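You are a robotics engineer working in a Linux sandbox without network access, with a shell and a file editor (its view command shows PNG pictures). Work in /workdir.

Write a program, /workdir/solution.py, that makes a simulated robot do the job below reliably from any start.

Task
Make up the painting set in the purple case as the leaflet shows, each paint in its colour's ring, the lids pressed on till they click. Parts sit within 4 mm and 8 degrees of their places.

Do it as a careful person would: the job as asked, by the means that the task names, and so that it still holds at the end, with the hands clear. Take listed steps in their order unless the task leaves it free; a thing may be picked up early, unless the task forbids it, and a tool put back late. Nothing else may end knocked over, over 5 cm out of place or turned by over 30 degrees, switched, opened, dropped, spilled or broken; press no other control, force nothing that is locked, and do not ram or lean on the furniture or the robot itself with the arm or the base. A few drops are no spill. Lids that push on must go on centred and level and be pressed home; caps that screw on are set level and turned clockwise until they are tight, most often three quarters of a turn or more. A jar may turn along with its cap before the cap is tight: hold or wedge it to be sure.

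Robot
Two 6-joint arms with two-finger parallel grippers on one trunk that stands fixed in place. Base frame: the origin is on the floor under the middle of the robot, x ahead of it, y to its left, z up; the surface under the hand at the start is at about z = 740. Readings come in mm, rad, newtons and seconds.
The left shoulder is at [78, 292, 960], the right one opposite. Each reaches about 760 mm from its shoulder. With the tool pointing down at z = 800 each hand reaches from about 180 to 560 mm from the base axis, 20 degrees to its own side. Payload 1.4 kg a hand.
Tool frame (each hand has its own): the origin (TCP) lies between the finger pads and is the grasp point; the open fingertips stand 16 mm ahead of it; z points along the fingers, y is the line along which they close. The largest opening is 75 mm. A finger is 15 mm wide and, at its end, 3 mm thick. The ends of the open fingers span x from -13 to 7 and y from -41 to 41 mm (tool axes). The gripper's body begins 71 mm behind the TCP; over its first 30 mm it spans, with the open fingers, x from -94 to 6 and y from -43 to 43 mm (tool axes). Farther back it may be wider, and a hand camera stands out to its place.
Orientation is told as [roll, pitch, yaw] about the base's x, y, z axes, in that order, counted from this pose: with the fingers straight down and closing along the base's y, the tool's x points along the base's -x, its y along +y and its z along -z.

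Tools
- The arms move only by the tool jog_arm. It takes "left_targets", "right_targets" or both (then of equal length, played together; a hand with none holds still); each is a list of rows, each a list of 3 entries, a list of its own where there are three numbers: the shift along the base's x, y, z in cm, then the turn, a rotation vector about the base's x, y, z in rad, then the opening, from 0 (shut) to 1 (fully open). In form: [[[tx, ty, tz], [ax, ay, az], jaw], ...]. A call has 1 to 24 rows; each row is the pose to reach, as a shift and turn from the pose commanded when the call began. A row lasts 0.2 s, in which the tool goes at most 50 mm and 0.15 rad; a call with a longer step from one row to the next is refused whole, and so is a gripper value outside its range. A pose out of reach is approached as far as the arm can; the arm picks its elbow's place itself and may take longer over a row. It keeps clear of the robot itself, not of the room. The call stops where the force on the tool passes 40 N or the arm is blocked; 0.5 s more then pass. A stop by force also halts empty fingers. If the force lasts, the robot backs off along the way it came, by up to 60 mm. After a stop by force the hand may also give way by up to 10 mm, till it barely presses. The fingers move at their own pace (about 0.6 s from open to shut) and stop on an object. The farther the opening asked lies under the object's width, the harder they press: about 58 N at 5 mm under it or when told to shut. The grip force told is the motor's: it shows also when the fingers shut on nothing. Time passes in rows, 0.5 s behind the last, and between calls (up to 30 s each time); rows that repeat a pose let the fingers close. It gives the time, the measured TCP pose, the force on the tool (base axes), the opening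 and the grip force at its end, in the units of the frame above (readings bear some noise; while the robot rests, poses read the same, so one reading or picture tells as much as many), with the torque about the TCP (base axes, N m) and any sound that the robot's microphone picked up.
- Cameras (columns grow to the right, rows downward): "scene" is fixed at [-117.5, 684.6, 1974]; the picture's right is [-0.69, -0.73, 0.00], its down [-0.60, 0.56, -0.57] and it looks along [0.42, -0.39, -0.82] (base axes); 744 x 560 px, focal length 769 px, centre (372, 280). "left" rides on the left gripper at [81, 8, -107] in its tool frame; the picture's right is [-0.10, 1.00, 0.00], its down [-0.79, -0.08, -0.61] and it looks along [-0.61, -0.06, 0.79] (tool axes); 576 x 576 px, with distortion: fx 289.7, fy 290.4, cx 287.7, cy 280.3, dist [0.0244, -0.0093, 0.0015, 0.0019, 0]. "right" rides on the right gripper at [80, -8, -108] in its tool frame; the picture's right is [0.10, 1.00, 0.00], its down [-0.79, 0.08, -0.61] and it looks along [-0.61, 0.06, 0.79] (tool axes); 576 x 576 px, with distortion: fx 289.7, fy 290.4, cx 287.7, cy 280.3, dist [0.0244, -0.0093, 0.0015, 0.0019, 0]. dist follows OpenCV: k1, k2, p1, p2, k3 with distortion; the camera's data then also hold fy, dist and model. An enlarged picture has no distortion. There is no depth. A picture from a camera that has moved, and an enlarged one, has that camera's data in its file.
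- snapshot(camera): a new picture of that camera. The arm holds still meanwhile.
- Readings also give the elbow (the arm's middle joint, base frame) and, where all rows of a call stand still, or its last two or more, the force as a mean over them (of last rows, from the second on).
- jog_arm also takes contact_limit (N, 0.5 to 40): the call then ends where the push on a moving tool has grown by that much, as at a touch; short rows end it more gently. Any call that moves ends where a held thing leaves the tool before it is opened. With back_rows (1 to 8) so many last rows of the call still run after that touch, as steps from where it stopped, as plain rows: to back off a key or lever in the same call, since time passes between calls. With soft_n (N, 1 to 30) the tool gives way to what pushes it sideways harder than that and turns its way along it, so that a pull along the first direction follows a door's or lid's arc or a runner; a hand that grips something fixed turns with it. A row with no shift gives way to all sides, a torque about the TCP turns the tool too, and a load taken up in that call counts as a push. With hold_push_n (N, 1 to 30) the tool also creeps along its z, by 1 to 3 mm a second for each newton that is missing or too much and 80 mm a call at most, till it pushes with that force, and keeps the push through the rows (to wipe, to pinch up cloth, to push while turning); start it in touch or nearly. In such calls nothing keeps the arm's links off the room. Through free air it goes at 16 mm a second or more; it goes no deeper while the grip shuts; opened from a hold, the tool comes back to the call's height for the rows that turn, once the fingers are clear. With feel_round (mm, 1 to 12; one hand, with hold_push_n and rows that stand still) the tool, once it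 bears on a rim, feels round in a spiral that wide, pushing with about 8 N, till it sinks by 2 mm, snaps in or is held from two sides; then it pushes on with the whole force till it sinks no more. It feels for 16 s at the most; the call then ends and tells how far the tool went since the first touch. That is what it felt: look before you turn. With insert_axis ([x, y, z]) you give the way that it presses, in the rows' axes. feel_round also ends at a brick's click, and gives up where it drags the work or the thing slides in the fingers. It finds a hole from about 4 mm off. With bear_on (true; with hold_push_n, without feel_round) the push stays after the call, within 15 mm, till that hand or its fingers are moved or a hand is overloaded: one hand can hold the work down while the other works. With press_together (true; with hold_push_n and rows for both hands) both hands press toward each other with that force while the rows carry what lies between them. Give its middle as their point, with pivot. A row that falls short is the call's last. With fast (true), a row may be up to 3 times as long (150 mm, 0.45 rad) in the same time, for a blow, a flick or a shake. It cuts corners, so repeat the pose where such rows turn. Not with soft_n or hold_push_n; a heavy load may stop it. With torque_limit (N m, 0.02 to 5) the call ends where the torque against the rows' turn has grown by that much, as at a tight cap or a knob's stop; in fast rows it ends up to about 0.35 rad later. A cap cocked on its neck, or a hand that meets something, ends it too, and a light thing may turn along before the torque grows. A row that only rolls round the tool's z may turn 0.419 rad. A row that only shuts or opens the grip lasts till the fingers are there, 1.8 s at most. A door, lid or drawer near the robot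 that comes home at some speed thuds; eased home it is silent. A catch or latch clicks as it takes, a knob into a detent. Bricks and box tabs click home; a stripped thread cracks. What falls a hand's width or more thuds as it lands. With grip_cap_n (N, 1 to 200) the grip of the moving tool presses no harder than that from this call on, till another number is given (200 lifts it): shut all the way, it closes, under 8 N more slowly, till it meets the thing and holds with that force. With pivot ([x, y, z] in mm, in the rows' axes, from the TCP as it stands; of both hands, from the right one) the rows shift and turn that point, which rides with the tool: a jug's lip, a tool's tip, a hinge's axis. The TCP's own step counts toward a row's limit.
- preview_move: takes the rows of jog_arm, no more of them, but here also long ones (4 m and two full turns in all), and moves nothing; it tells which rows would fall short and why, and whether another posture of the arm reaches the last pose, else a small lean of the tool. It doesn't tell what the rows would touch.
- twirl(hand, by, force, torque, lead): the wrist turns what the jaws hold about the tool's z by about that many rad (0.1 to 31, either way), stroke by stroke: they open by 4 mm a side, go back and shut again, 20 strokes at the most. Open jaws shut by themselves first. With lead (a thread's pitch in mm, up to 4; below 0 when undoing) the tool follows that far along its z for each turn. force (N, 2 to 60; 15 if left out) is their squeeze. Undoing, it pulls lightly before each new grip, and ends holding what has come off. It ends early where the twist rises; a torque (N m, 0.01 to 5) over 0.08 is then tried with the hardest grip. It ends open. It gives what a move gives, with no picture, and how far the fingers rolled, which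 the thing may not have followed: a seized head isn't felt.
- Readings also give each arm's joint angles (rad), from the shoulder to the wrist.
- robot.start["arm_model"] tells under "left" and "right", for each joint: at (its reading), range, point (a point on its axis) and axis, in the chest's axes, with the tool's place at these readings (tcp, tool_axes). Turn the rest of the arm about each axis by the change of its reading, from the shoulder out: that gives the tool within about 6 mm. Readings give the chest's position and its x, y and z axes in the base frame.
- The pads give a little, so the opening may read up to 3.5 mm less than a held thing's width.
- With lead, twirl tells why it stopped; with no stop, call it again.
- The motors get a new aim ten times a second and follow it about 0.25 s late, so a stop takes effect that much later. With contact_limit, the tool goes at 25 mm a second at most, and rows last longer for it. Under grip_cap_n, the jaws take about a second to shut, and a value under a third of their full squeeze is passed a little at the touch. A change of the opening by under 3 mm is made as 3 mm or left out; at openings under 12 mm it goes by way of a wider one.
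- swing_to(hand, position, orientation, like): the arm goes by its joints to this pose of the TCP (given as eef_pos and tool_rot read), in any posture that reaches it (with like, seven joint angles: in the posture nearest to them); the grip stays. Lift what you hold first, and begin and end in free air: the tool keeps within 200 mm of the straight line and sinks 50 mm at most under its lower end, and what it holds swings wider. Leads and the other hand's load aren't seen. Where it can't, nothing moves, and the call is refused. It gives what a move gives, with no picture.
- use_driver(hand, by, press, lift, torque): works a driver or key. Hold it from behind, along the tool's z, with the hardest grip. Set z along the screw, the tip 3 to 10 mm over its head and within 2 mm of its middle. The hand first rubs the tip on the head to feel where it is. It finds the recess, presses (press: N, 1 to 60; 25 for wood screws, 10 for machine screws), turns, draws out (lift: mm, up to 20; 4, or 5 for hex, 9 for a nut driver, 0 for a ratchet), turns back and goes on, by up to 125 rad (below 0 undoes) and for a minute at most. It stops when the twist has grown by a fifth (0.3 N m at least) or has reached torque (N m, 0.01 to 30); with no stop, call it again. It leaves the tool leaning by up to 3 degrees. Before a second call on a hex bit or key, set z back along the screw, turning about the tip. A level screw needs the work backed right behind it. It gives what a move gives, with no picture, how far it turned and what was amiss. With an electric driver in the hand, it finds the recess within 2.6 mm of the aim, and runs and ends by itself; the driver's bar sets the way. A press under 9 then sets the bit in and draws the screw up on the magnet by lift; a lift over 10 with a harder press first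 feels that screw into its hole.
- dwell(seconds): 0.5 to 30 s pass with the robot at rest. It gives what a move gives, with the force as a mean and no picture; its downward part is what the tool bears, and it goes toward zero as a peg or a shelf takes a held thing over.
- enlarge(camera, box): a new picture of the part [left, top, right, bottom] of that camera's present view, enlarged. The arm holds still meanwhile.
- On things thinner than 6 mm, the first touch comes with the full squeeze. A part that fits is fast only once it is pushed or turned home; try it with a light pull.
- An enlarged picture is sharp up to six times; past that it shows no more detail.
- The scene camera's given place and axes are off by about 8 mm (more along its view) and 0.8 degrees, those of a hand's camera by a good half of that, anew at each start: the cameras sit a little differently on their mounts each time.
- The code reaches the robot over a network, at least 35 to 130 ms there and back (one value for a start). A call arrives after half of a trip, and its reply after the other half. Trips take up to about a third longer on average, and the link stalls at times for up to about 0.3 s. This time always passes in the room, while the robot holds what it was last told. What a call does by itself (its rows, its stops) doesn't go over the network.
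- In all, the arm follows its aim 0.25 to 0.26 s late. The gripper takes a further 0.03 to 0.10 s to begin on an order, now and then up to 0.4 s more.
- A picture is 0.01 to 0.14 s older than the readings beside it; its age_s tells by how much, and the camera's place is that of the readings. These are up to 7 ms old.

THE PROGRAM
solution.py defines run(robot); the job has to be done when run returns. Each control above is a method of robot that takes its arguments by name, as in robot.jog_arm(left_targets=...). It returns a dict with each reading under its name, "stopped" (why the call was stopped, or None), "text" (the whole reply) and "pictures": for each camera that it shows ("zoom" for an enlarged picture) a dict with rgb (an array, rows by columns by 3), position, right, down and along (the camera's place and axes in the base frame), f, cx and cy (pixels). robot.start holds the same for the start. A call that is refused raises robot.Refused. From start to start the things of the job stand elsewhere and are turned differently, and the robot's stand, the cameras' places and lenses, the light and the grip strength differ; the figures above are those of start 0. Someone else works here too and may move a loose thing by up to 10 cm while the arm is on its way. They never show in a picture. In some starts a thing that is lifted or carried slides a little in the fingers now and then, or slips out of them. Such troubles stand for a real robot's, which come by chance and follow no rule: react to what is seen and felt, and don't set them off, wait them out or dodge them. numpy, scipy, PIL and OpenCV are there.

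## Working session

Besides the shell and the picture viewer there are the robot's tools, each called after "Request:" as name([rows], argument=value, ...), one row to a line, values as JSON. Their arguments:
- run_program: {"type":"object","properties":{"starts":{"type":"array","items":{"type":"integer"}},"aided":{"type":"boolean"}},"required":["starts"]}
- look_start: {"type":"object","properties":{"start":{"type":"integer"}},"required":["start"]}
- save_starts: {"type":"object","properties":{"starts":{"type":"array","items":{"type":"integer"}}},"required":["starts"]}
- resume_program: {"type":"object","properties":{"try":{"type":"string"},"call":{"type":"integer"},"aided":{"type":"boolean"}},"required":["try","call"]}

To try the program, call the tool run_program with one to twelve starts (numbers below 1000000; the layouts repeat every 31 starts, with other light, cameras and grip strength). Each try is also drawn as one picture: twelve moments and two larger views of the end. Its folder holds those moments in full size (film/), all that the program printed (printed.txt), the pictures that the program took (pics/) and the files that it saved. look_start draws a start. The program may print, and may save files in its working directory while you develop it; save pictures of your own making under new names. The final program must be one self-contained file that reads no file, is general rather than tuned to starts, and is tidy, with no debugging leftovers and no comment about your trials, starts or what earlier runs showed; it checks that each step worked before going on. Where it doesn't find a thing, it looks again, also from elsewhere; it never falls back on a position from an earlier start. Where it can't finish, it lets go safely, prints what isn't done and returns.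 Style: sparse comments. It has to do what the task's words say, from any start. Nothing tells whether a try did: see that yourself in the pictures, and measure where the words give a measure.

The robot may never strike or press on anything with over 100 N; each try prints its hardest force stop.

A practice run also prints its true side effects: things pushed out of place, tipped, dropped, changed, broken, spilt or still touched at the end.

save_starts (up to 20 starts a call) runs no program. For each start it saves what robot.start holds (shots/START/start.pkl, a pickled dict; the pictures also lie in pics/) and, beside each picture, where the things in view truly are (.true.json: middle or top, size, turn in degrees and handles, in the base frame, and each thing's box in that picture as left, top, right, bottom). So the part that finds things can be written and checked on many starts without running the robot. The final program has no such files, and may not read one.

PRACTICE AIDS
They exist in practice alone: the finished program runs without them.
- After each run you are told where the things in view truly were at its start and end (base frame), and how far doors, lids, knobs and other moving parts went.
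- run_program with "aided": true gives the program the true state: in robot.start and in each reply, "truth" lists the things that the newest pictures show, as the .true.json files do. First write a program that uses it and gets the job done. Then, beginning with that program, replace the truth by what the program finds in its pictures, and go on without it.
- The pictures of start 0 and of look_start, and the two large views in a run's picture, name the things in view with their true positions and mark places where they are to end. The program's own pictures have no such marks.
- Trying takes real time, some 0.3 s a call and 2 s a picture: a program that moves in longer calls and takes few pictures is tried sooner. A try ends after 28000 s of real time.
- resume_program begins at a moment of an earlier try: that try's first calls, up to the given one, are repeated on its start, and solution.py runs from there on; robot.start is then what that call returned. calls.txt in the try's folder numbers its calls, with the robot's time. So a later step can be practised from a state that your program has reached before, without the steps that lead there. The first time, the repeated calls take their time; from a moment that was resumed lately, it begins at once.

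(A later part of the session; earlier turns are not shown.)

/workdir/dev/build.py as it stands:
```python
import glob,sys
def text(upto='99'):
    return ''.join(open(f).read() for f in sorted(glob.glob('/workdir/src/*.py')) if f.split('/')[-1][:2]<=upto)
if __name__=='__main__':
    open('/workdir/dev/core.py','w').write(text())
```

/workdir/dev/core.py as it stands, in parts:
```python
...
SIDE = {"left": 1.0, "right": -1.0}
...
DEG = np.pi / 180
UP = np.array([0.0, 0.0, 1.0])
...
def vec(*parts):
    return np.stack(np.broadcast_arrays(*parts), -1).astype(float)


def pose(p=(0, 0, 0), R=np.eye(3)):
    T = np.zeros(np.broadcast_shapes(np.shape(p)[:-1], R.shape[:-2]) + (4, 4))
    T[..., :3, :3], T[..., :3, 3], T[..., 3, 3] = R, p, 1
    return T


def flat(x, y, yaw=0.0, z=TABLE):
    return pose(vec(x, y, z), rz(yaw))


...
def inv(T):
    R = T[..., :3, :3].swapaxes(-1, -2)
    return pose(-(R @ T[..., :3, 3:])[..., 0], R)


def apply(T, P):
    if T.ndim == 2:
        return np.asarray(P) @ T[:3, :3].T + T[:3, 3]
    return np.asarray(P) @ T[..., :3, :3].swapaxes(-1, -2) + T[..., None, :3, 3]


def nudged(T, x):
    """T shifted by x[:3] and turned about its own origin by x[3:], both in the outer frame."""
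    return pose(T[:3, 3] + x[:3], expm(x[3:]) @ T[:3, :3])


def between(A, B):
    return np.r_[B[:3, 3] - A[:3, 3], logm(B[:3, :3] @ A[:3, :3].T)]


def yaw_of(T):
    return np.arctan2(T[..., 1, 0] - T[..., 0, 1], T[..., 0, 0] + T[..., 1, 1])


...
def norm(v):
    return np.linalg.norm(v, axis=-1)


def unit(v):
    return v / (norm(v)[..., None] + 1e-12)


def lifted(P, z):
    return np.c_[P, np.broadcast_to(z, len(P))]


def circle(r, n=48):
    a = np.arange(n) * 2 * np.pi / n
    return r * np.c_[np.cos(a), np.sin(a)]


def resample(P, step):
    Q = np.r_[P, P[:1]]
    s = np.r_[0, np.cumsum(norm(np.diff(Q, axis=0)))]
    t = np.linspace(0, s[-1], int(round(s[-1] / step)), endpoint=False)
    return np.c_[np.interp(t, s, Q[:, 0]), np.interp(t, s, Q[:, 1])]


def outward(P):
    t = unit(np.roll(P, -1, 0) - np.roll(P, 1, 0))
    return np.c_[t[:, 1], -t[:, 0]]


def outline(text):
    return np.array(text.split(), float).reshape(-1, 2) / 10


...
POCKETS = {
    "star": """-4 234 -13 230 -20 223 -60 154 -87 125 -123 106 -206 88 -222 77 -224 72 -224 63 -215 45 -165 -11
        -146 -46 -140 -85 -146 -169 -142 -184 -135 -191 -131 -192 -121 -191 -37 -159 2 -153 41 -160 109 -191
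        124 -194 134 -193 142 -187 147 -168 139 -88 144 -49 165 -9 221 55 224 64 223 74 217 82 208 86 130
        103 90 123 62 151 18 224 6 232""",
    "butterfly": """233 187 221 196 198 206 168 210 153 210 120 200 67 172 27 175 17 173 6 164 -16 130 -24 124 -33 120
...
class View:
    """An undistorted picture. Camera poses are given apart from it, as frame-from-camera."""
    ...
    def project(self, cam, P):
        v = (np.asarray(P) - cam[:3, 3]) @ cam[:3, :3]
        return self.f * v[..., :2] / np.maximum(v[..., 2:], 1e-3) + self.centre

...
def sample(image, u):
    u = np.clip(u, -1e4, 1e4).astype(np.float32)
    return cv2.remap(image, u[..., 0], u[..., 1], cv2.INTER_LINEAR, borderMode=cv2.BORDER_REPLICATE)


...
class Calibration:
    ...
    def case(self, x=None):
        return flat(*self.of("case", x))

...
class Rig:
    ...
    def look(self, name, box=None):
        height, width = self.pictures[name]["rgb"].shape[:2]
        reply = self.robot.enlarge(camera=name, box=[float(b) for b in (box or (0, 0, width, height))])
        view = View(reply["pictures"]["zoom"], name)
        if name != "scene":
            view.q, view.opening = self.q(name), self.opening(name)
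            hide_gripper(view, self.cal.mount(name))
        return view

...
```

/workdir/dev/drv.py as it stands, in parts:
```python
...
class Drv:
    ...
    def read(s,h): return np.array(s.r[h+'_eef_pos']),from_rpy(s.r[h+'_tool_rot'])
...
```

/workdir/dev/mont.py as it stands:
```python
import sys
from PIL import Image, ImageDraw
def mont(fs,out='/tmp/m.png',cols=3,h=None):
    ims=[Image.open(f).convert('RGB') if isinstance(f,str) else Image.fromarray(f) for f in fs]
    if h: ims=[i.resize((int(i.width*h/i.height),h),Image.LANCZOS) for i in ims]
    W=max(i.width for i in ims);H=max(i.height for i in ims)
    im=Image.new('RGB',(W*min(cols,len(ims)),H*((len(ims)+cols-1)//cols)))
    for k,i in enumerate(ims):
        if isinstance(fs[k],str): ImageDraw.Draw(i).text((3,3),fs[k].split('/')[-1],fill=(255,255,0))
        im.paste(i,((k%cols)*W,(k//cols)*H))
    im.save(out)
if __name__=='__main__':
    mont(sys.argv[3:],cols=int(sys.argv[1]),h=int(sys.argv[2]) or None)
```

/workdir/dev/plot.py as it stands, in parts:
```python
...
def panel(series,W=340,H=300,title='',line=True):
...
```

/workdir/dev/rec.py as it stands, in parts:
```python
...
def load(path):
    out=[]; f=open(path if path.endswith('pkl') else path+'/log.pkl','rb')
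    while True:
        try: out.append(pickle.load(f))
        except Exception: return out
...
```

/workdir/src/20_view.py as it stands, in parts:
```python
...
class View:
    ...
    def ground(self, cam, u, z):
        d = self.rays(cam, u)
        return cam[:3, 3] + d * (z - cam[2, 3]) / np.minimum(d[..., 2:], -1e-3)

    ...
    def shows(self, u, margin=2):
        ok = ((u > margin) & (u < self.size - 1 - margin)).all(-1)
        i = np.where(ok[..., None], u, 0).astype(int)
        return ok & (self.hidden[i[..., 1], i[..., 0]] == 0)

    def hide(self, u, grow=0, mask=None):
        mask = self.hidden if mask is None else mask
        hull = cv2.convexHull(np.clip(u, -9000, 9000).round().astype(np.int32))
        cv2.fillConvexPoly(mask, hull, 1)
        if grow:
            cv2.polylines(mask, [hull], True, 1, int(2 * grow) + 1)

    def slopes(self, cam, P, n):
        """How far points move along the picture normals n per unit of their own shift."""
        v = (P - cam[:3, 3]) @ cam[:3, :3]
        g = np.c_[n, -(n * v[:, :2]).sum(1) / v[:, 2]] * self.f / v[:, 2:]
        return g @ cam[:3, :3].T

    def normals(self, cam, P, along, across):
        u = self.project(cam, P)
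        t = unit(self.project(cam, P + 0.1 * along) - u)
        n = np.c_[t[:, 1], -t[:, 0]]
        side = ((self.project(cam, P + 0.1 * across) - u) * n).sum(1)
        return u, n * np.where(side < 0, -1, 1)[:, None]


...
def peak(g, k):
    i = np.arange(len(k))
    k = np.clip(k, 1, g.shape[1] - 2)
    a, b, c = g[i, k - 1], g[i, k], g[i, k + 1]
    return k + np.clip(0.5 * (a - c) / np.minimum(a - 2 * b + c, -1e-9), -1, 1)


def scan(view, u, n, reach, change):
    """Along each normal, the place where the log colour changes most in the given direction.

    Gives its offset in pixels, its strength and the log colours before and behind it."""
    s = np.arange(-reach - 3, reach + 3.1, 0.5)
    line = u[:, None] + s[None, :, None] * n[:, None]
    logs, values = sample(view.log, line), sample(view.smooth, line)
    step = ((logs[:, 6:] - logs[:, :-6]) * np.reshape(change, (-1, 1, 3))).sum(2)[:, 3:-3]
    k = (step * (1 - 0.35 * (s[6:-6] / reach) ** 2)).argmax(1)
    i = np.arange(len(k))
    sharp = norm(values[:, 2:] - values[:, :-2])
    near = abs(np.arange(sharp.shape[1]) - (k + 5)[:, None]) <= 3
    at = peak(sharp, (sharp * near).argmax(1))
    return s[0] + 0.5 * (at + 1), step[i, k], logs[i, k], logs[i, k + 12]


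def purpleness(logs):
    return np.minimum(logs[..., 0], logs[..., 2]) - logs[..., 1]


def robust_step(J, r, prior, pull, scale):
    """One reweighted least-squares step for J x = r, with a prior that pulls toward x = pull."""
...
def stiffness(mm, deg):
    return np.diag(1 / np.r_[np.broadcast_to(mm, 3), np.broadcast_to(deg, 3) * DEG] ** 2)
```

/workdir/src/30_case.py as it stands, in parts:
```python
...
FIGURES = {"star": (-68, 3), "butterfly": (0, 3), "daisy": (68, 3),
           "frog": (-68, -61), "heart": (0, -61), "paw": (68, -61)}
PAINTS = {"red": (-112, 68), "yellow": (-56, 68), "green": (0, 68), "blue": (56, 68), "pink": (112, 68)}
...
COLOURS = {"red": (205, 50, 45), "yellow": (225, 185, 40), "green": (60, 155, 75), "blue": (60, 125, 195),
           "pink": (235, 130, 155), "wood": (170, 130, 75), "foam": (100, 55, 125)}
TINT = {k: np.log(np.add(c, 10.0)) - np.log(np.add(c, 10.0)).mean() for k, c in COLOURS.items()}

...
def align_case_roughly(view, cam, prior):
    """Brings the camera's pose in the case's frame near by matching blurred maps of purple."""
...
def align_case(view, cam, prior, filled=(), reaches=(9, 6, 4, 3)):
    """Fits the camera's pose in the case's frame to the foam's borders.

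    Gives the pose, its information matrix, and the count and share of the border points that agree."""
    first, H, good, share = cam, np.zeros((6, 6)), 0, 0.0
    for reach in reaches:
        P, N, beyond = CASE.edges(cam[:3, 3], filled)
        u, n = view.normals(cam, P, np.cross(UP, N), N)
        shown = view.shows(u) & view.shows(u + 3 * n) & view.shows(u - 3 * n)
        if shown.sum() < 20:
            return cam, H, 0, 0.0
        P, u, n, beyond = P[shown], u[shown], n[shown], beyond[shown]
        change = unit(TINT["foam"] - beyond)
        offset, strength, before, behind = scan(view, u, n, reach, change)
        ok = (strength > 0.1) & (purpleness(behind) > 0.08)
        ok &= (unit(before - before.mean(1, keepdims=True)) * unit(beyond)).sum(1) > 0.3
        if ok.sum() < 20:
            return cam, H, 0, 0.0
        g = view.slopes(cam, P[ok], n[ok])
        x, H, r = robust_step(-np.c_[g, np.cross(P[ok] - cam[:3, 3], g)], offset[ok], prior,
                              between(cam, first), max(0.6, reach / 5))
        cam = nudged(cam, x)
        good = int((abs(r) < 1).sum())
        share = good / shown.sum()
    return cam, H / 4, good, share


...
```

View /tmp/m.png

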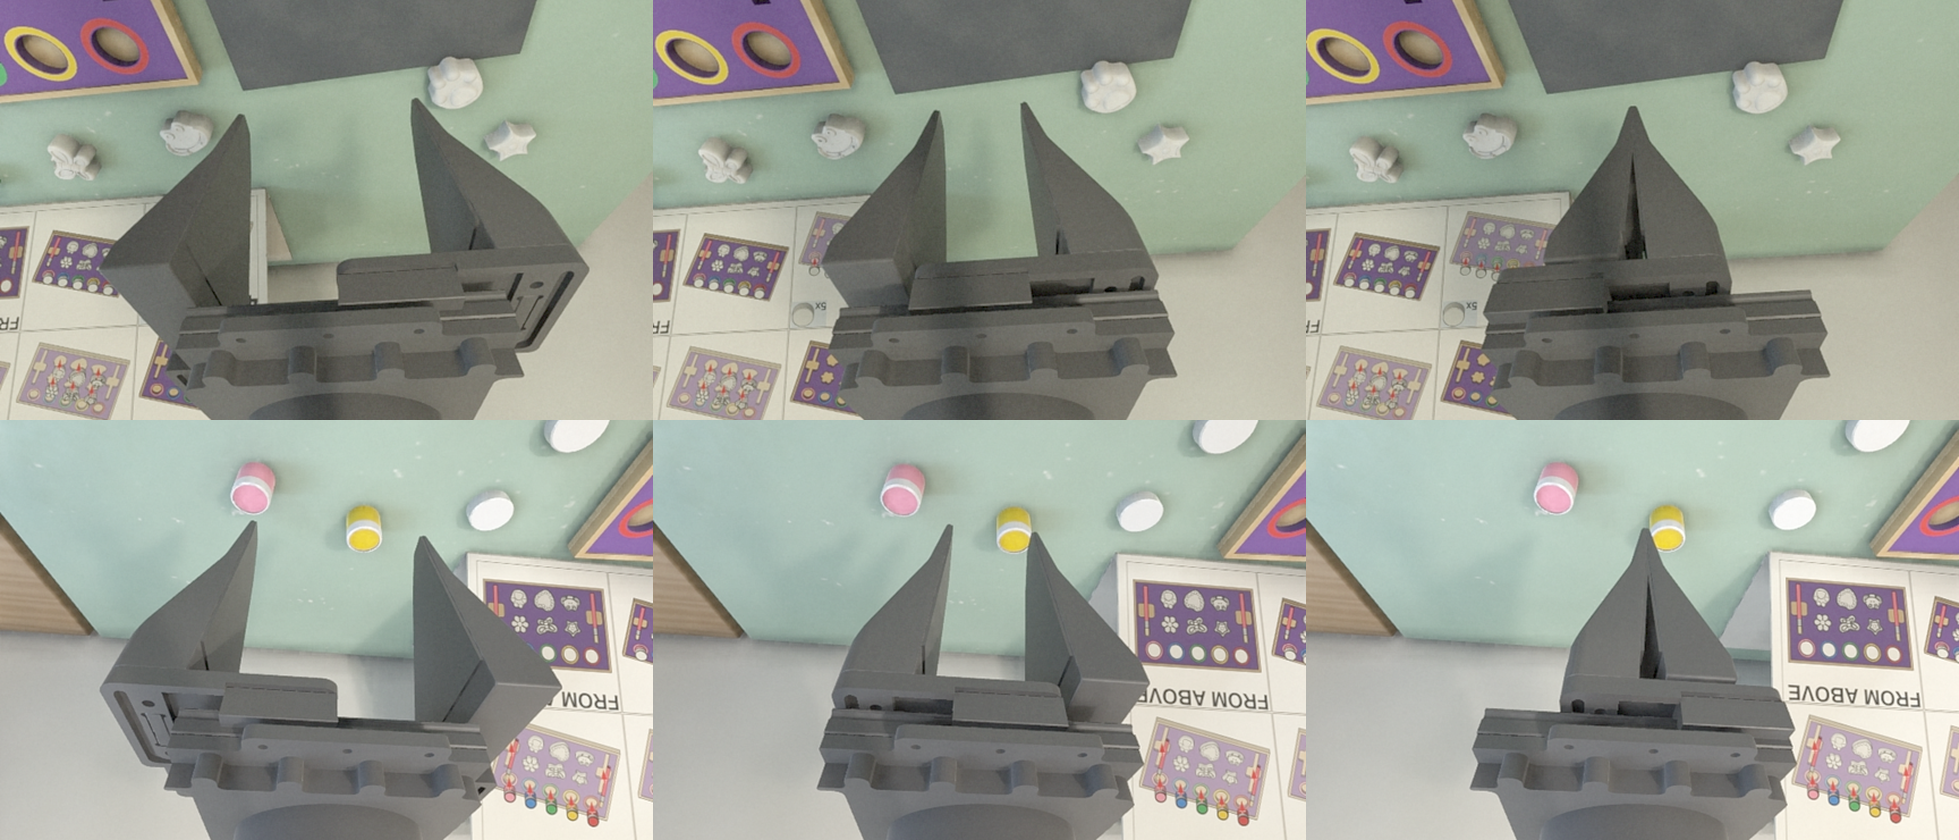

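```bash
cd /workdir && cat > dev/f1.py <<'EOF'
import sys; sys.path.insert(0,'dev')
from core import *; from rec import *; from mont import mont; from plot import panel
np.set_printoptions(suppress=True,precision=1,linewidth=190)
res=[]
for s in (6,21,30,26):
  L=load(f'runs/011_start{s}')
  for h in SIDE:
    F=[(View(pic(L[i-1])),l) for i,l in enumerate(L) if l.get('tag')=='finger' and l['h']==h][:4]
    M=F[0][1]['mount']; c=M[:3,3]; out=[]
    A=np.arange(27,58,.25)*DEG; U=np.arange(-1,1,.001)
    rows=[]
    for v,l in F:
        d=vec(-np.sin(A)[:,None],U[None],np.cos(A)[:,None]); im=sample(v.smooth,v.project(M,c+d*100)).mean(2)
        dark=np.percentile(im[60:80],20); thr=np.percentile(im[30:70],12)+35; R=np.full((len(A),4),np.nan)
        for k,a in enumerate(A):
            for j,sg in enumerate((-1,1)):
                dep=np.interp(a,[30*DEG,56*DEG],[140,88]); t=np.interp(a,[31*DEG,56*DEG],[1.5,10])
                # walk from the darkest place near the finger
                i0=int(((sg*(l['w']/2+t)-c[1])/dep+1)*1000); w=im[k,i0-45:i0+45]; i0+=w.argmin()-45 if k<24 else 0
                if im[k,i0]>thr: continue
                for m,st in((0,sg),(1,-sg)):
                    i=i0
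                    while 12<i<1987 and im[k,i]<thr: i+=st
                    g=np.abs(np.diff(im[k,i-10:i+11])); g=np.maximum(g-g.max()*.4,0); R[k,2*j+m]=U[i-10]+.001*(.5+(g*np.arange(20)).sum()/(g.sum()+1e-9))
        rows.append(R)
    rows=np.array(rows); W=np.array([l['w'] for v,l in F])/2; P=np.full((len(A),4,3),np.nan)
    for k,a in enumerate(A):
        for m in range(4):
            u=rows[:,k,m]; sg=-1 if m<2 else 1
            if np.isfinite(u).all():
                (b,e),r=np.polyfit(sg*W,u,1,full=True)[:2]
                if r[0]<2e-5 and 70<1/b<170: d=1/b; P[k,m]=c[0]-d*np.sin(a),sg*(e*d+c[1]),c[2]+d*np.cos(a)
    if h=='right': P=P[:,[2,3,0,1]]
    res.append(P); print(s,h,W*2,c,[P[np.isfinite(P[:,m,0]),m][:3].mean(0) for m in range(4)])
pickle.dump(res,open('dev/fing.pkl','wb'))
ims=[panel([(P[:,m,2],P[:,m,ax]) for P in res[:6]],450,330,f'edge{m} {"xy"[ax]} over z',False) for ax in(0,1) for m in range(4)]
mont(ims,cols=4)
EOF
python3 dev/f1.py 2>&1 | grep -v -i "warn\|ret = "
```

```text
6 left [75.  54.9 36.1 17.9] [  79.4    6.6 -112. ] [array([ 5.1,  3.8, 15.5]), array([ 3.9,  0.9, 17.4]), array([ 5.3,  2.6, 15.1]), array([ 3.7, -0.4, 17.9])]
6 right [75.  54.9 36.1 17.9] [  76.5   -5.1 -104.5] [array([ 5.3,  3.5, 14.1]), array([ 3.1,  0.8, 17.7]), array([ 4.9,  2.7, 14.7]), array([ 3.9, -0.3, 16.3])]
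21 left [75.  54.9 35.9 18.1] [  77.5    4.3 -104.4] [array([ 7.2,  2.5, 13.8]), array([ 6.6, -0.6, 14.9]), array([ 7.5,  3.8, 13.3]), array([ 5.8,  0.8, 16.1])]
21 right [75.  54.9 35.9 18.1] [  83.6  -13.5 -112.2] [array([ 5.1,  2.6, 15.8]), array([ 3.3, -0.5, 18.8]), array([ 5.5,  3.6, 16.5]), array([ 4.7,  1. , 17.8])]
30 left [74.9 55.1 36.1 17.9] [  78.8    1.  -104.8] [array([ 6. ,  3.4, 15. ]), array([ 4.8,  0.7, 17.1]), array([ 6. ,  2.6, 15. ]), array([ 5.2, -0.2, 16.5])]
30 right [74.9 55.1 36.1 17.9] [  80.7   -8.1 -107.7] [array([ 6.2,  3.6, 15.1]), array([ 4.3,  1.6, 18.2]), array([ 4.9,  2.2, 16. ]), array([ 4.3, -0.8, 17. ])]
26 left [74.9 55.1 36.1 17.9] [ 72.1   5.1 -98.9] [array([ 5. ,  2.5, 13.9]), array([ 3.7,  0.3, 16. ]), array([ 4.5,  3.5, 13.7]), array([ 3.1,  0.6, 16. ])]
26 right [74.9 55.1 36.1 17.9] [  82.2   -7.  -111.2] [array([ 5.9,  4.5, 15.9]), array([ 3.9,  1.7, 17.8]), array([ 6.4,  1.7, 14.9]), array([ 5.7, -1.1, 16.1])]
```

View /tmp/m.png

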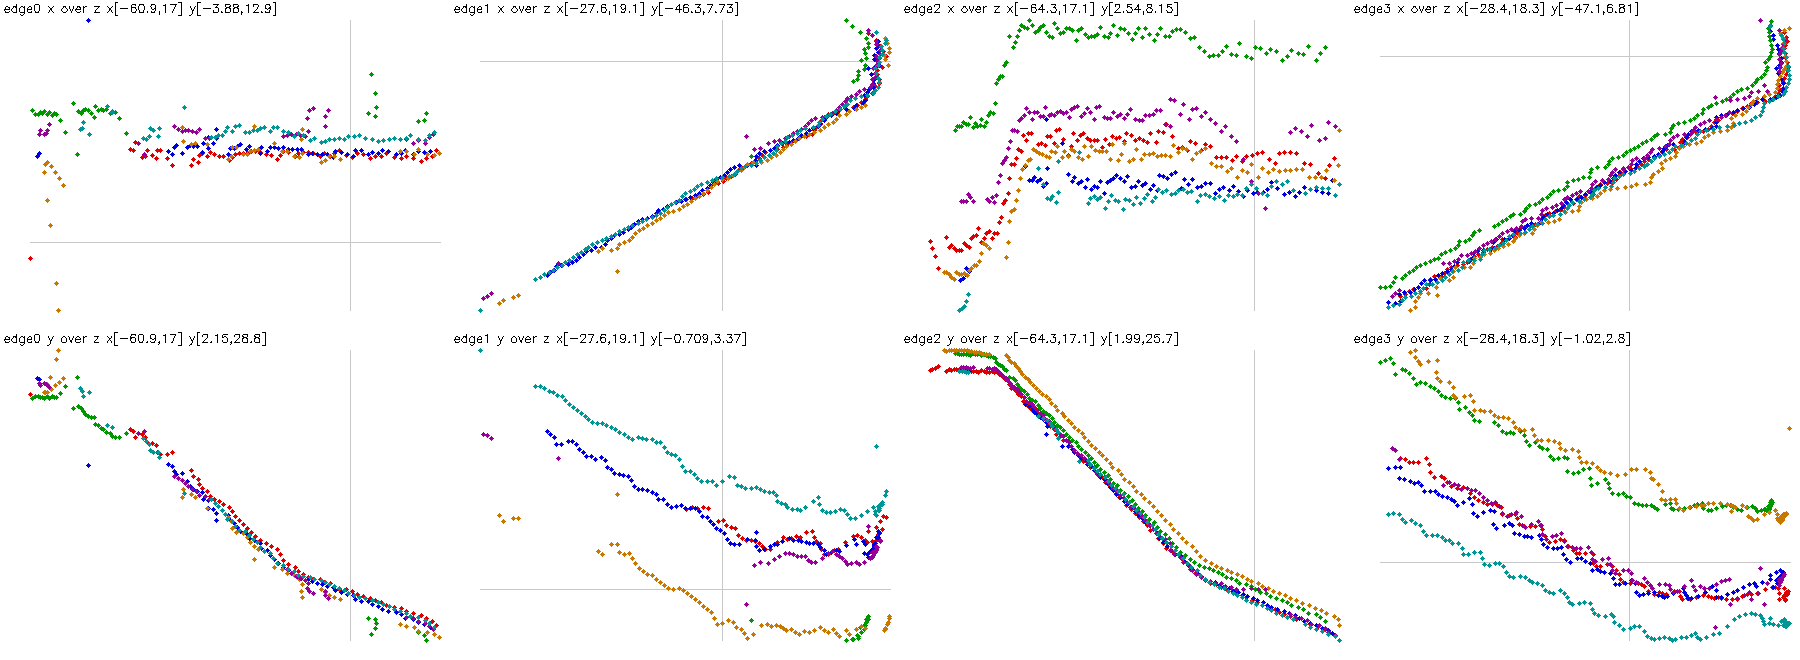

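```bash
cd /workdir && python3 -c "
import sys,pickle; sys.path.insert(0,'dev')
from mont import mont
from core import *
ims=[]
for s in (1,11,22):
    L=pickle.load(open(f'runs/007_start{s}/log.pkl','rb'))
    l=[l for l in L[8:-1] if 'brush' in l['tag']][0]; ims.append(l['pic']['rgb'])
for s,n in ((11,'blue'),(22,'yellow'),(11,'lid')):
    L=pickle.load(open(f'runs/007_start{s}/log.pkl','rb'))
    l=[l for l in L[8:-1] if n in l['tag']][0]; ims.append(cv2.resize(l['pic']['rgb'][280-170:280+110,372-186:372+186],None,fx=2,fy=2,interpolation=cv2.INTER_CUBIC))
mont(ims,cols=3,h=460)
"
```

```text
(no output)
```

View /tmp/m.png

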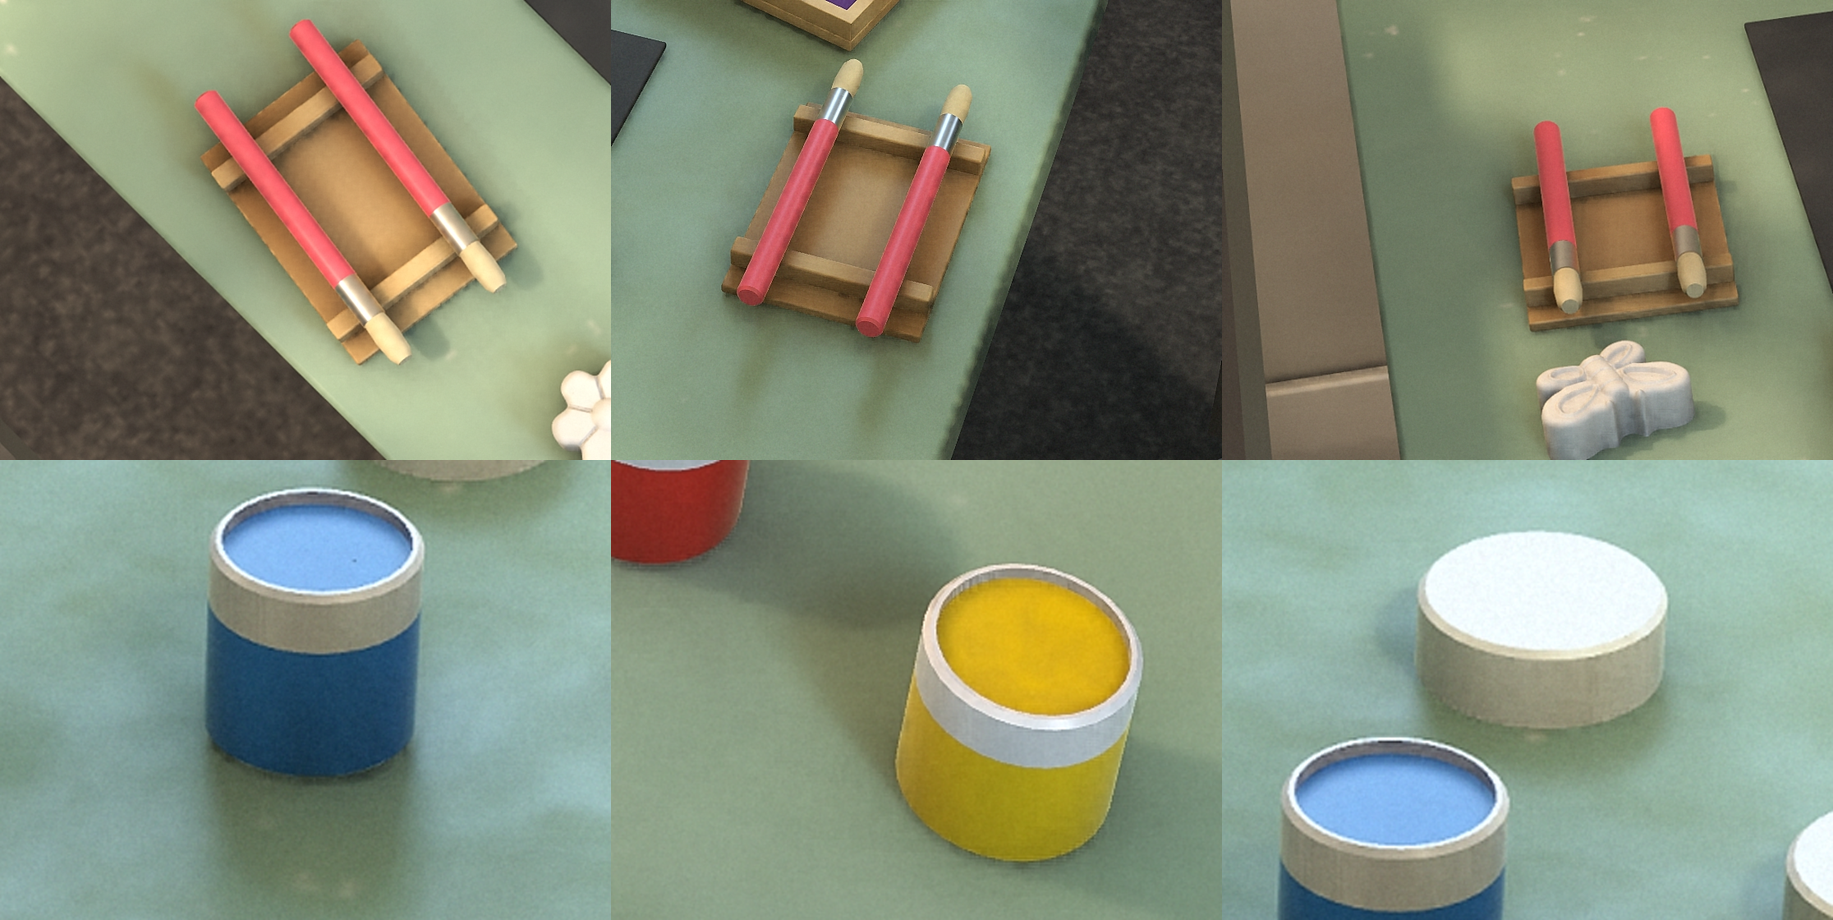

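```bash
cd /workdir && python3 - <<'EOF'
s=open('src/20_view.py').read()
a=s.index('def scan('); b=s.index('def purpleness')
s=s[:a]+'''def scan(view, u, n, reach, measure):
    """Along each normal, the place where a measure of the log colour rises most.

    Gives its offset in pixels, its strength and the log colours before and behind it."""
    s = np.arange(-reach - 3, reach + 3.1, 0.5)
    line, beside = u[:, None] + s[None, :, None] * n[:, None], 1.3 * n[:, None, ::-1] * [1, -1]
    values = sum(sample(view.smooth, line + k * beside) for k in (-1, 0, 1)) / 3
    logs = np.log(values + 10)
    level = measure(logs)
    step = (level[:, 6:] - level[:, :-6])[:, 3:-3]
    k = (step * (1 - 0.35 * (s[6:-6] / reach) ** 2)).argmax(1)
    i = np.arange(len(k))
    sharp = norm(values[:, 2:] - values[:, :-2])
    near = abs(np.arange(sharp.shape[1]) - (k + 5)[:, None]) <= 3
    at = peak(sharp, (sharp * near).argmax(1))
    return s[0] + 0.5 * (at + 1), step[i, k], logs[i, k], logs[i, k + 12]


def chroma(logs):
    return logs - logs.mean(-1, keepdims=True)


def greenness(logs):
    return logs[..., 1] - (logs[..., 0] + logs[..., 2]) / 2


'''+s[b:]
open('src/20_view.py','w').write(s)
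s=open('src/30_case.py').read()
s=s.replace("scan(view, u, n, reach, change)","scan(view, u, n, reach, lambda c: (c * change[:, None]).sum(2))").replace("unit(before - before.mean(1, keepdims=True))","unit(chroma(before))")
s=s.replace('TINT = {k: np.log(np.add(c, 10.0)) - np.log(np.add(c, 10.0)).mean() for k, c in COLOURS.items()}','TINT = {k: chroma(np.log(np.add(c, 10.0))) for k, c in COLOURS.items()}')
s=s.replace('"foam": (100, 55, 125)}','"foam": (100, 55, 125), "handle": (210, 65, 85), "white": (200, 200, 200)}')
open('src/30_case.py','w').write(s)
EOF
cat > src/35_gripper.py <<'EOF'


# A finger's corners in the tool frame, with y counted outward from its pad.
FINGER_BACK = np.array([[5.7, 2.7, 16.0], [5.7, 7.0, -10.5], [5.7, 24.3, -51.5]])
FINGER_PAD = np.array([[5.3, 0.2, 16.5], [-6.5, 0.1, 16.2], [-18.5, 0.1, 2.5], [-46, 1.9, -27.5]])


def on_finger(P, side, opening):
    return (np.asarray(P, float) + [0, opening / 2, 0]) * [1, side, 1]


def along_line(corners, step):
    s = np.r_[0, np.cumsum(norm(np.diff(corners, axis=0)))]
    t = np.linspace(0, s[-1], int(s[-1] / step) + 2)
    return vec(*[np.interp(t, s, c) for c in corners.T])


def hide_gripper(view, mount, margin):
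    view.hidden[:] = 0
    grow = margin * view.f / 130
    tip = np.r_[FINGER_BACK[:2], FINGER_PAD[:3]]
    base = np.r_[FINGER_BACK[1:], FINGER_PAD[2:], [[5.7, 28, -64], [-70, 2, -58], [5.7, 0, -64]]]
    for side in (-1, 1):
        for P in (tip, base):
            view.hide(view.project(mount, on_finger(P, side, view.opening)), grow)
    view.hide(view.project(mount, [[x, y, z] for y in (-66, 66) for x, z in ((6, -53), (10, -125))]), grow)


def align_fingers(view, mount, reaches):
    """Fits the camera's pose in the tool frame to the fingers' outlines; gives it and its information matrix."""
    parts = []
    for side in (-1, 1):
        for line, inward in ((FINGER_BACK, (0, -1, 0)), (FINGER_PAD, (0, 1, 0)),
                             (np.array([[5.5, 0.9, 16.4], [5.5, 1.9, 16.4]]), (0, 0, -1))):
            P = on_finger(along_line(line, 1.5 if len(line) > 2 else 0.2), side, view.opening)
            P = P[1:-1][(P[1:-1, 2] > -40) & (P[1:-1, 0] > -36)]
            parts.append((P, unit(np.gradient(P, axis=0)), np.tile(np.multiply(inward, [1, side, 1]), (len(P), 1))))
    P, along, inward = [np.concatenate(p) for p in zip(*parts)]
    first, H = mount, None
    for reach in reaches:
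        u, n = view.normals(mount, P, along, inward)
        offset, strength, _, behind = scan(view, u, n, reach, lambda c: -np.minimum(c.max(2), 4.7))
        ok = (strength > 0.2) & (abs(chroma(behind)).max(1) < 0.2)
        if ok.sum() < 40:
            return first, None
        g = view.slopes(mount, P[ok], n[ok])
        x, H, r = robust_step(-np.c_[g, np.cross(P[ok] - mount[:3, 3], g)], offset[ok], stiffness(4, 0.4),
                              between(mount, first), max(0.5, reach / 5))
        mount = nudged(mount, x)
    return mount, H / 6 if (abs(r) < 1).sum() > 0.45 * len(P) else None
EOF
cat > src/36_parts.py <<'EOF'


class Upright:
    """A part with upright walls, in its own frame: z from its foot, turned as it lies in the case."""
    GRID = 0.25
    rest = 0.0

    def __init__(self, name, rim, height, rounding, symmetry, colour="white"):
        self.name, self.height, self.rounding, self.symmetry, self.colour = name, height, rounding, symmetry, colour
        self.rim = resample(rim, 1.5)
        self.out = outward(self.rim)
        self.radius = norm(self.rim).max()
        self.layers = [("white", lifted(self.rim, z)) for z in np.linspace(0, height - rounding / 2, 7)]
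        inside = np.zeros((320, 320), np.uint8)
        cv2.fillPoly(inside, [np.round((rim / self.GRID + 159.5) * 16).astype(np.int32)], 1, shift=4)
        self.depth = cv2.distanceTransform(inside, cv2.DIST_L2, 5) * self.GRID

    def blocks(self, P, eye):
        """Whether the lines of sight through the points P pass through the part."""
        z = np.linspace(0.1, self.height - 0.1, 40)
        d = P - eye
        d[:, 2] = np.minimum(d[:, 2], -0.05 * norm(d[:, :2]))
        xy = P[:, None, :2] + d[:, None, :2] * ((z - P[:, 2:]) / d[:, 2:])[..., None]
        inset = self.rounding - np.sqrt(self.rounding ** 2 - np.maximum(z - self.height + self.rounding, 0) ** 2)
        return (sample(self.depth, xy / self.GRID + 159.5) > inset + 0.3).any(1)

    def edges(self, eye):
        """The outline as seen from eye: points, tangents, inward directions and the colours inside."""
        N = lifted(self.out, 0)
        along, r = np.cross(UP, N), self.rounding
        centre = lifted(self.rim, self.height - r) - r * N
        ray = unit(centre - eye)
        away = (ray * N).sum(1)
        top = unit(N * abs(ray[:, 2:]) + UP * abs(away)[:, None])
        near = away < 0
        P = np.where(near[:, None], lifted(self.rim, 0), centre + r * top)
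        N = np.where(near[:, None], unit(N - UP), top)
        grazing = np.flatnonzero(near != np.roll(near, 1))
        for z in np.arange(2, self.height - r, 1.5):
            P = np.r_[P, lifted(self.rim[grazing], z)]
            N, along = np.r_[N, lifted(self.out[grazing], 0)], np.r_[along, np.tile(UP, (len(grazing), 1))]
        free = ~self.blocks(P + 0.6 * N, eye)
        return P[free], along[free], -N[free], np.zeros((free.sum(), 3))


class Pot(Upright):
    NECK, MOUTH, PAINT = 20.3, 13.2, 27.5

    def __init__(self, colour):
        super().__init__(colour, circle(15, 96), 30.0, 1.0, 0, colour)
        hue = "red" if colour == "pink" else colour
        self.layers = [(hue if z < self.NECK else "white", lifted(self.rim, z)) for z in (0, 7, 14, 20, 20.5, 25, 30)]
        self.layers.append((hue, lifted(circle(12.8), 29.3)))

    def edges(self, eye):
        P, along, inward, tints = super().edges(eye)
        tints[P[:, 2] < self.NECK] = TINT[self.colour]
        N = lifted(circle(1, 56), 0)
        facing = (N * unit(eye * [1, 1, 0])).sum(1)
        steep = eye[2] - 30 > 0.35 * norm(eye[:2])
        band = (facing > 0.3) & (norm(eye[:2]) > 0.2 * eye[2])
        mouth = N * self.MOUTH + UP * np.where(facing > 0, 30, self.PAINT)[:, None]
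        more = np.r_[(N * 15 + UP * self.NECK)[band], mouth[:len(N) * int(steep)]]
        around = np.cross(UP, unit(more * [1, 1, 0]))
        into = np.where(more[:, 2:] == self.NECK, -UP, np.cross(UP, around))
        return (np.r_[P, more], np.r_[along, around], np.r_[inward, into],
                np.r_[tints, np.tile(TINT[self.colour], (len(more), 1))])


class Brush:
    """Lies along y with its bristles ahead."""
    name, colour, symmetry, height, radius, rest = "brush", "handle", 1, 10.0, 63.0, 12.0
    END, FERRULE, BRISTLES, TIP = -62.5, 27.5, 44.5, 62.5

    def __init__(self):
        self.rim = resample(np.array([[5, self.END], [5, self.TIP], [-5, self.TIP], [-5, self.END]]), 2.5)
        self.out = outward(self.rim)
        spans = (("red", self.END, self.FERRULE), ("grey", self.FERRULE, self.BRISTLES), ("tan", self.BRISTLES, 60))
        self.layers = [(hue, np.array([[w, a, z], [w, b, z], [-w, b, z], [-w, a, z]]))
                       for w, z in ((3.5, 1.5), (5, 5), (3.5, 8.5)) for hue, a, b in spans]

    def edges(self, eye):
        axis = np.array([0.0, 1.0, 0.0])
        y = np.arange(self.END + 2, self.FERRULE - 1, 2.0)
        centre = vec(0, np.r_[y, y], 5)
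        N = unit(np.cross(centre - eye, axis)) * np.repeat([1, -1], len(y))[:, None]
        parts = [(centre + 5 * N, np.tile(axis, (len(N), 1)), -N)]
        ring = np.insert(circle(1, 40), 1, 0, axis=1)
        facing = ring @ unit((eye - [0, 0, 5]) * [1, 0, 1])
        for y, inward, shown in ((self.FERRULE, -axis, facing > 0.3),
                                 (self.END, axis, facing * np.sign(eye[1] - self.END) > 0.3)):
            parts.append((5 * ring[shown] + [0, y, 5], np.cross(ring[shown], axis), np.tile(inward, (shown.sum(), 1))))
        P, along, inward = [np.concatenate(p) for p in zip(*parts)]
        return P, along, inward, np.tile(TINT["handle"], (len(P), 1))


def shrunk(P, by):
    P = resample(P, 0.5)
    Q = P - by * outward(P)
    return Q[norm(Q[:, None] - P).min(1) > by - 0.03]


MODELS = {name: Upright(name, shrunk(outline(POCKETS[name]), 1.2), 17.0, 2.0, {"star": 5, "daisy": 6}.get(name, 1))
          for name in FIGURES}
MODELS.update({colour: Pot(colour) for colour in PAINTS})
MODELS.update(lid=Upright("lid", circle(18, 96), 12.0, 0.8, 0), brush=Brush())


def off_white(logs, white):
    d = logs - white
    return np.hypot(greenness(d), 0.25 * (d[..., 0] - d[..., 2]))


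def hue_maps(logs, white):
    """For each hue, from -1 to 1, how much the pixels look like it."""
    c, light = chroma(logs - white), (logs - white).mean(-1)
    plain = (0.085 - off_white(logs, white)) / 0.04
    maps = {"white": np.minimum(plain, (light + 0.95) / 0.15), "grey": plain + 0.5,
            "tan": np.minimum((c[..., 0] - c[..., 2] - 0.12) / 0.1, (c[..., 0] - c[..., 1] + 0.02) / 0.03)}
    for hue, tint, least in (("red", "handle", 0.2), ("yellow", "yellow", 0.6), ("green", "green", 0.33),
                             ("blue", "blue", 0.3)):
        amount = c @ unit(TINT[tint])
        maps[hue] = np.minimum((amount - least) / 0.08, (amount / (norm(c) + 1e-6) - 0.82) / 0.06)
    return {hue: m.clip(-1, 1).astype(np.float32) for hue, m in maps.items()}


def match(view, cam, spot, choices, span):
    """Slides silhouettes over the picture round a spot. Gives (score, model, pose), the best first."""
    middle = np.r_[spot[:2], spot[2] + 8]
    centre, scale = view.project(cam, middle), view.f / max((middle - cam[:3, 3]) @ cam[:3, 2], 30)
    half = int(max(model.radius for model, _ in choices) * 1.25 + 14)
    steps = np.arange(-half - span, half + span + 1)
    u = centre + scale * vec(*np.meshgrid(steps, steps))
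    shown = view.shows(u)
    maps = {hue: m * shown for hue, m in hue_maps(sample(view.log, u), view.white).items()}
    found = []
    for model, yaw in choices:
        T = flat(*spot[:2], yaw, spot[2])
        hues = sorted({hue for hue, _ in model.layers})
        drawn = np.zeros((2 * half + 1, 2 * half + 1), np.uint8)
        for hue, P in model.layers:
            corners = ((view.project(cam, apply(T, P)) - centre) / scale + half).clip(-999, 999)
            cv2.fillPoly(drawn, [np.round(corners * 8).astype(np.int32)], hues.index(hue) + 1, shift=3)
        score = sum(cv2.matchTemplate(maps[hue], (drawn == i + 1).astype(np.float32), cv2.TM_CCORR)
                    for i, hue in enumerate(hues))
        _, best, _, at = cv2.minMaxLoc(score)
        T[:2, 3] = view.ground(cam, centre + scale * (np.array(at) - span), middle[2])[:2]
        found.append((best, model, T))
    return sorted(found, key=lambda f: -f[0])


class Fit:
    """A part's pose fitted to its edges in a picture, with the share of the visible edge that agrees."""

    def __init__(self, view, cam, model, guess, prior, reaches=(4, 2.5, 1.5, 1), start=None):
        self.model, self.pose = model, guess if start is None else start
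        self.share, self.shown, self.information, self.points = 0.0, 0.0, np.zeros((6, 6)), np.zeros((0, 2))
        scale = view.f / max((guess[:3, 3] - cam[:3, 3]) @ cam[:3, 2], 30)
        for reach in reaches:
            eye = inv(self.pose) @ cam
            P, along, inward, tints = model.edges(eye[:3, 3])
            u, n = view.normals(eye, P, along, inward)
            shown = view.shows(u) & view.shows(u - 3 * n)
            if shown.sum() < 12:
                self.share = 0.0
                return
            P, u, n, tints = apply(self.pose, P[shown]), u[shown], n[shown], tints[shown]
            pixels = max(round(reach * scale), 3)
            offset, strength, _, _ = scan(view, u, n, pixels, lambda c: self.likeness(c, tints, view.white))
            ok = (strength > 0.025) & view.shows(u + (offset[:, None] - 2) * n)
            g = view.slopes(cam, P[ok], n[ok])
            x, H, r = robust_step(np.c_[g, np.cross(P[ok] - self.pose[:3, 3], g)], offset[ok], prior,
                                  between(self.pose, guess), max(0.6, 0.25 * scale, pixels / 5))
            self.pose, self.information = nudged(self.pose, x), H / 4
            self.share = np.exp(-0.5 * (r / max(0.8, 0.45 * scale)) ** 2).sum() / len(u)
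            self.shown, self.points = shown.mean(), u[ok] + offset[ok, None] * n[ok]

    @staticmethod
    def likeness(logs, tints, white):
        pale = 0.3 * np.minimum((logs - white).mean(-1) + 0.7, 0) - np.minimum(off_white(logs, white), 0.3)
        coloured = 0.4 * ((logs - white) * unit(tints)[:, None]).sum(-1)
        return np.where(tints.any(1)[:, None], coloured, pale)
EOF
sed -i 's/hide_gripper(view, self.cal.mount(name))/hide_gripper(view, self.cal.mount(name), 3)/' src/50_rig.py
python3 dev/build.py
cat > dev/p1.py <<'EOF'
import sys,pickle,time; sys.path.insert(0,'dev')
from core import *; from mont import mont
np.set_printoptions(suppress=True,precision=2,linewidth=190)
def kind(n): return n.split()[0] if n.endswith('pot') else n.split()[-1]
def overlay(v,cam,f,size=75,px=300):
    c=v.project(cam,f.pose[:3,3]+[0,0,8]); s=v.f/((f.pose[:3,3]-cam[:3,3])@cam[:3,2])*size/px*(2 if f.model.name=='brush' else 1)
    g=np.arange(px)-px/2; im=sample(v.rgb,c+s*vec(*np.meshgrid(g,g)))
    eye=inv(f.pose)@cam
    for P,col in((f.points,(255,0,0)),(v.project(eye,f.model.edges(eye[:3,3])[0]),(0,0,255))):
        for u in P: cv2.circle(im,tuple(((((u-c)/s+px/2)*16).clip(-9999,99999)).round().astype(int)),14,col,-1,cv2.LINE_AA,4)
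    cv2.putText(im,f'{f.model.name} {f.share:.2f} {f.shown:.2f}',(3,12),0,.45,(255,255,0)); return im
if __name__=='__main__':
  ims=[]
  for s in (1,29,11,22):
    L=pickle.load(open(f'runs/007_start{s}/log.pkl','rb')); TR=L[-1]['truth']; t=TR[0]; case=flat(*t['centre'][:2],t['yaw']*DEG)
    v=View(L[1]['pic']); eye=align_case_roughly(v,inv(case)@v.given,stiffness(15,1.5)); eye=align_case(v,eye,stiffness(10,1))[0]; x=between(v.given,case@eye)
    for l,t in zip(L[8:-1],TR[1:]):
        v=View(l['pic']); cam=nudged(v.given,x); m=MODELS[kind(t['name'])]
        T=flat(*t['centre'][:2],t['yaw']*DEG,t['foot_top_z'][0])
        top=sample(v.log,v.project(cam,apply(T,lifted(circle(6,8),m.height)))[None]).mean((0,1))
        if m.name=='star': white=top
        v.white=white
        tab=np.median(sample(v.log,v.project(cam,apply(T,lifted(circle(45,30),0)))[None])[0],0)
        t0=time.time(); F=match(v,cam,T[:3,3],[(m,yaw_of(T)+a) for a in ([0,np.pi] if m.name=='brush' else [0])],12)
        f=Fit(v,cam,m,F[0][2],stiffness([5,5,.5],[.5,.5,10]))
        print(s,m.name,round(F[0][0]),between(T,f.pose)[[0,1,2,5]]/[1,1,1,DEG],round(f.share,2),'top',np.array([greenness(top),top[0]-top[2],top.mean()]),'table',np.array([greenness(tab),tab[0]-tab[2],tab.mean()])) if s in(1,11) or 'l' in m.name else 0
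        if s in(29,11): ims.append(overlay(v,cam,f))
  mont(ims[:9]+ims[11:12]+ims[14:24]+ims[26:],cols=6)
EOF
python3 dev/p1.py
```

```text
Traceback (most recent call last):
  File "/workdir/dev/p1.py", line 15, in <module>
    L=pickle.load(open(f'runs/007_start{s}/log.pkl','rb')); TR=L[-1]['truth']; t=TR[0]; case=flat(*t['centre'][:2],t['yaw']*DEG)
                                                               ~~~~~^^^^^^^^^
TypeError: list indices must be integers or slices, not str
```

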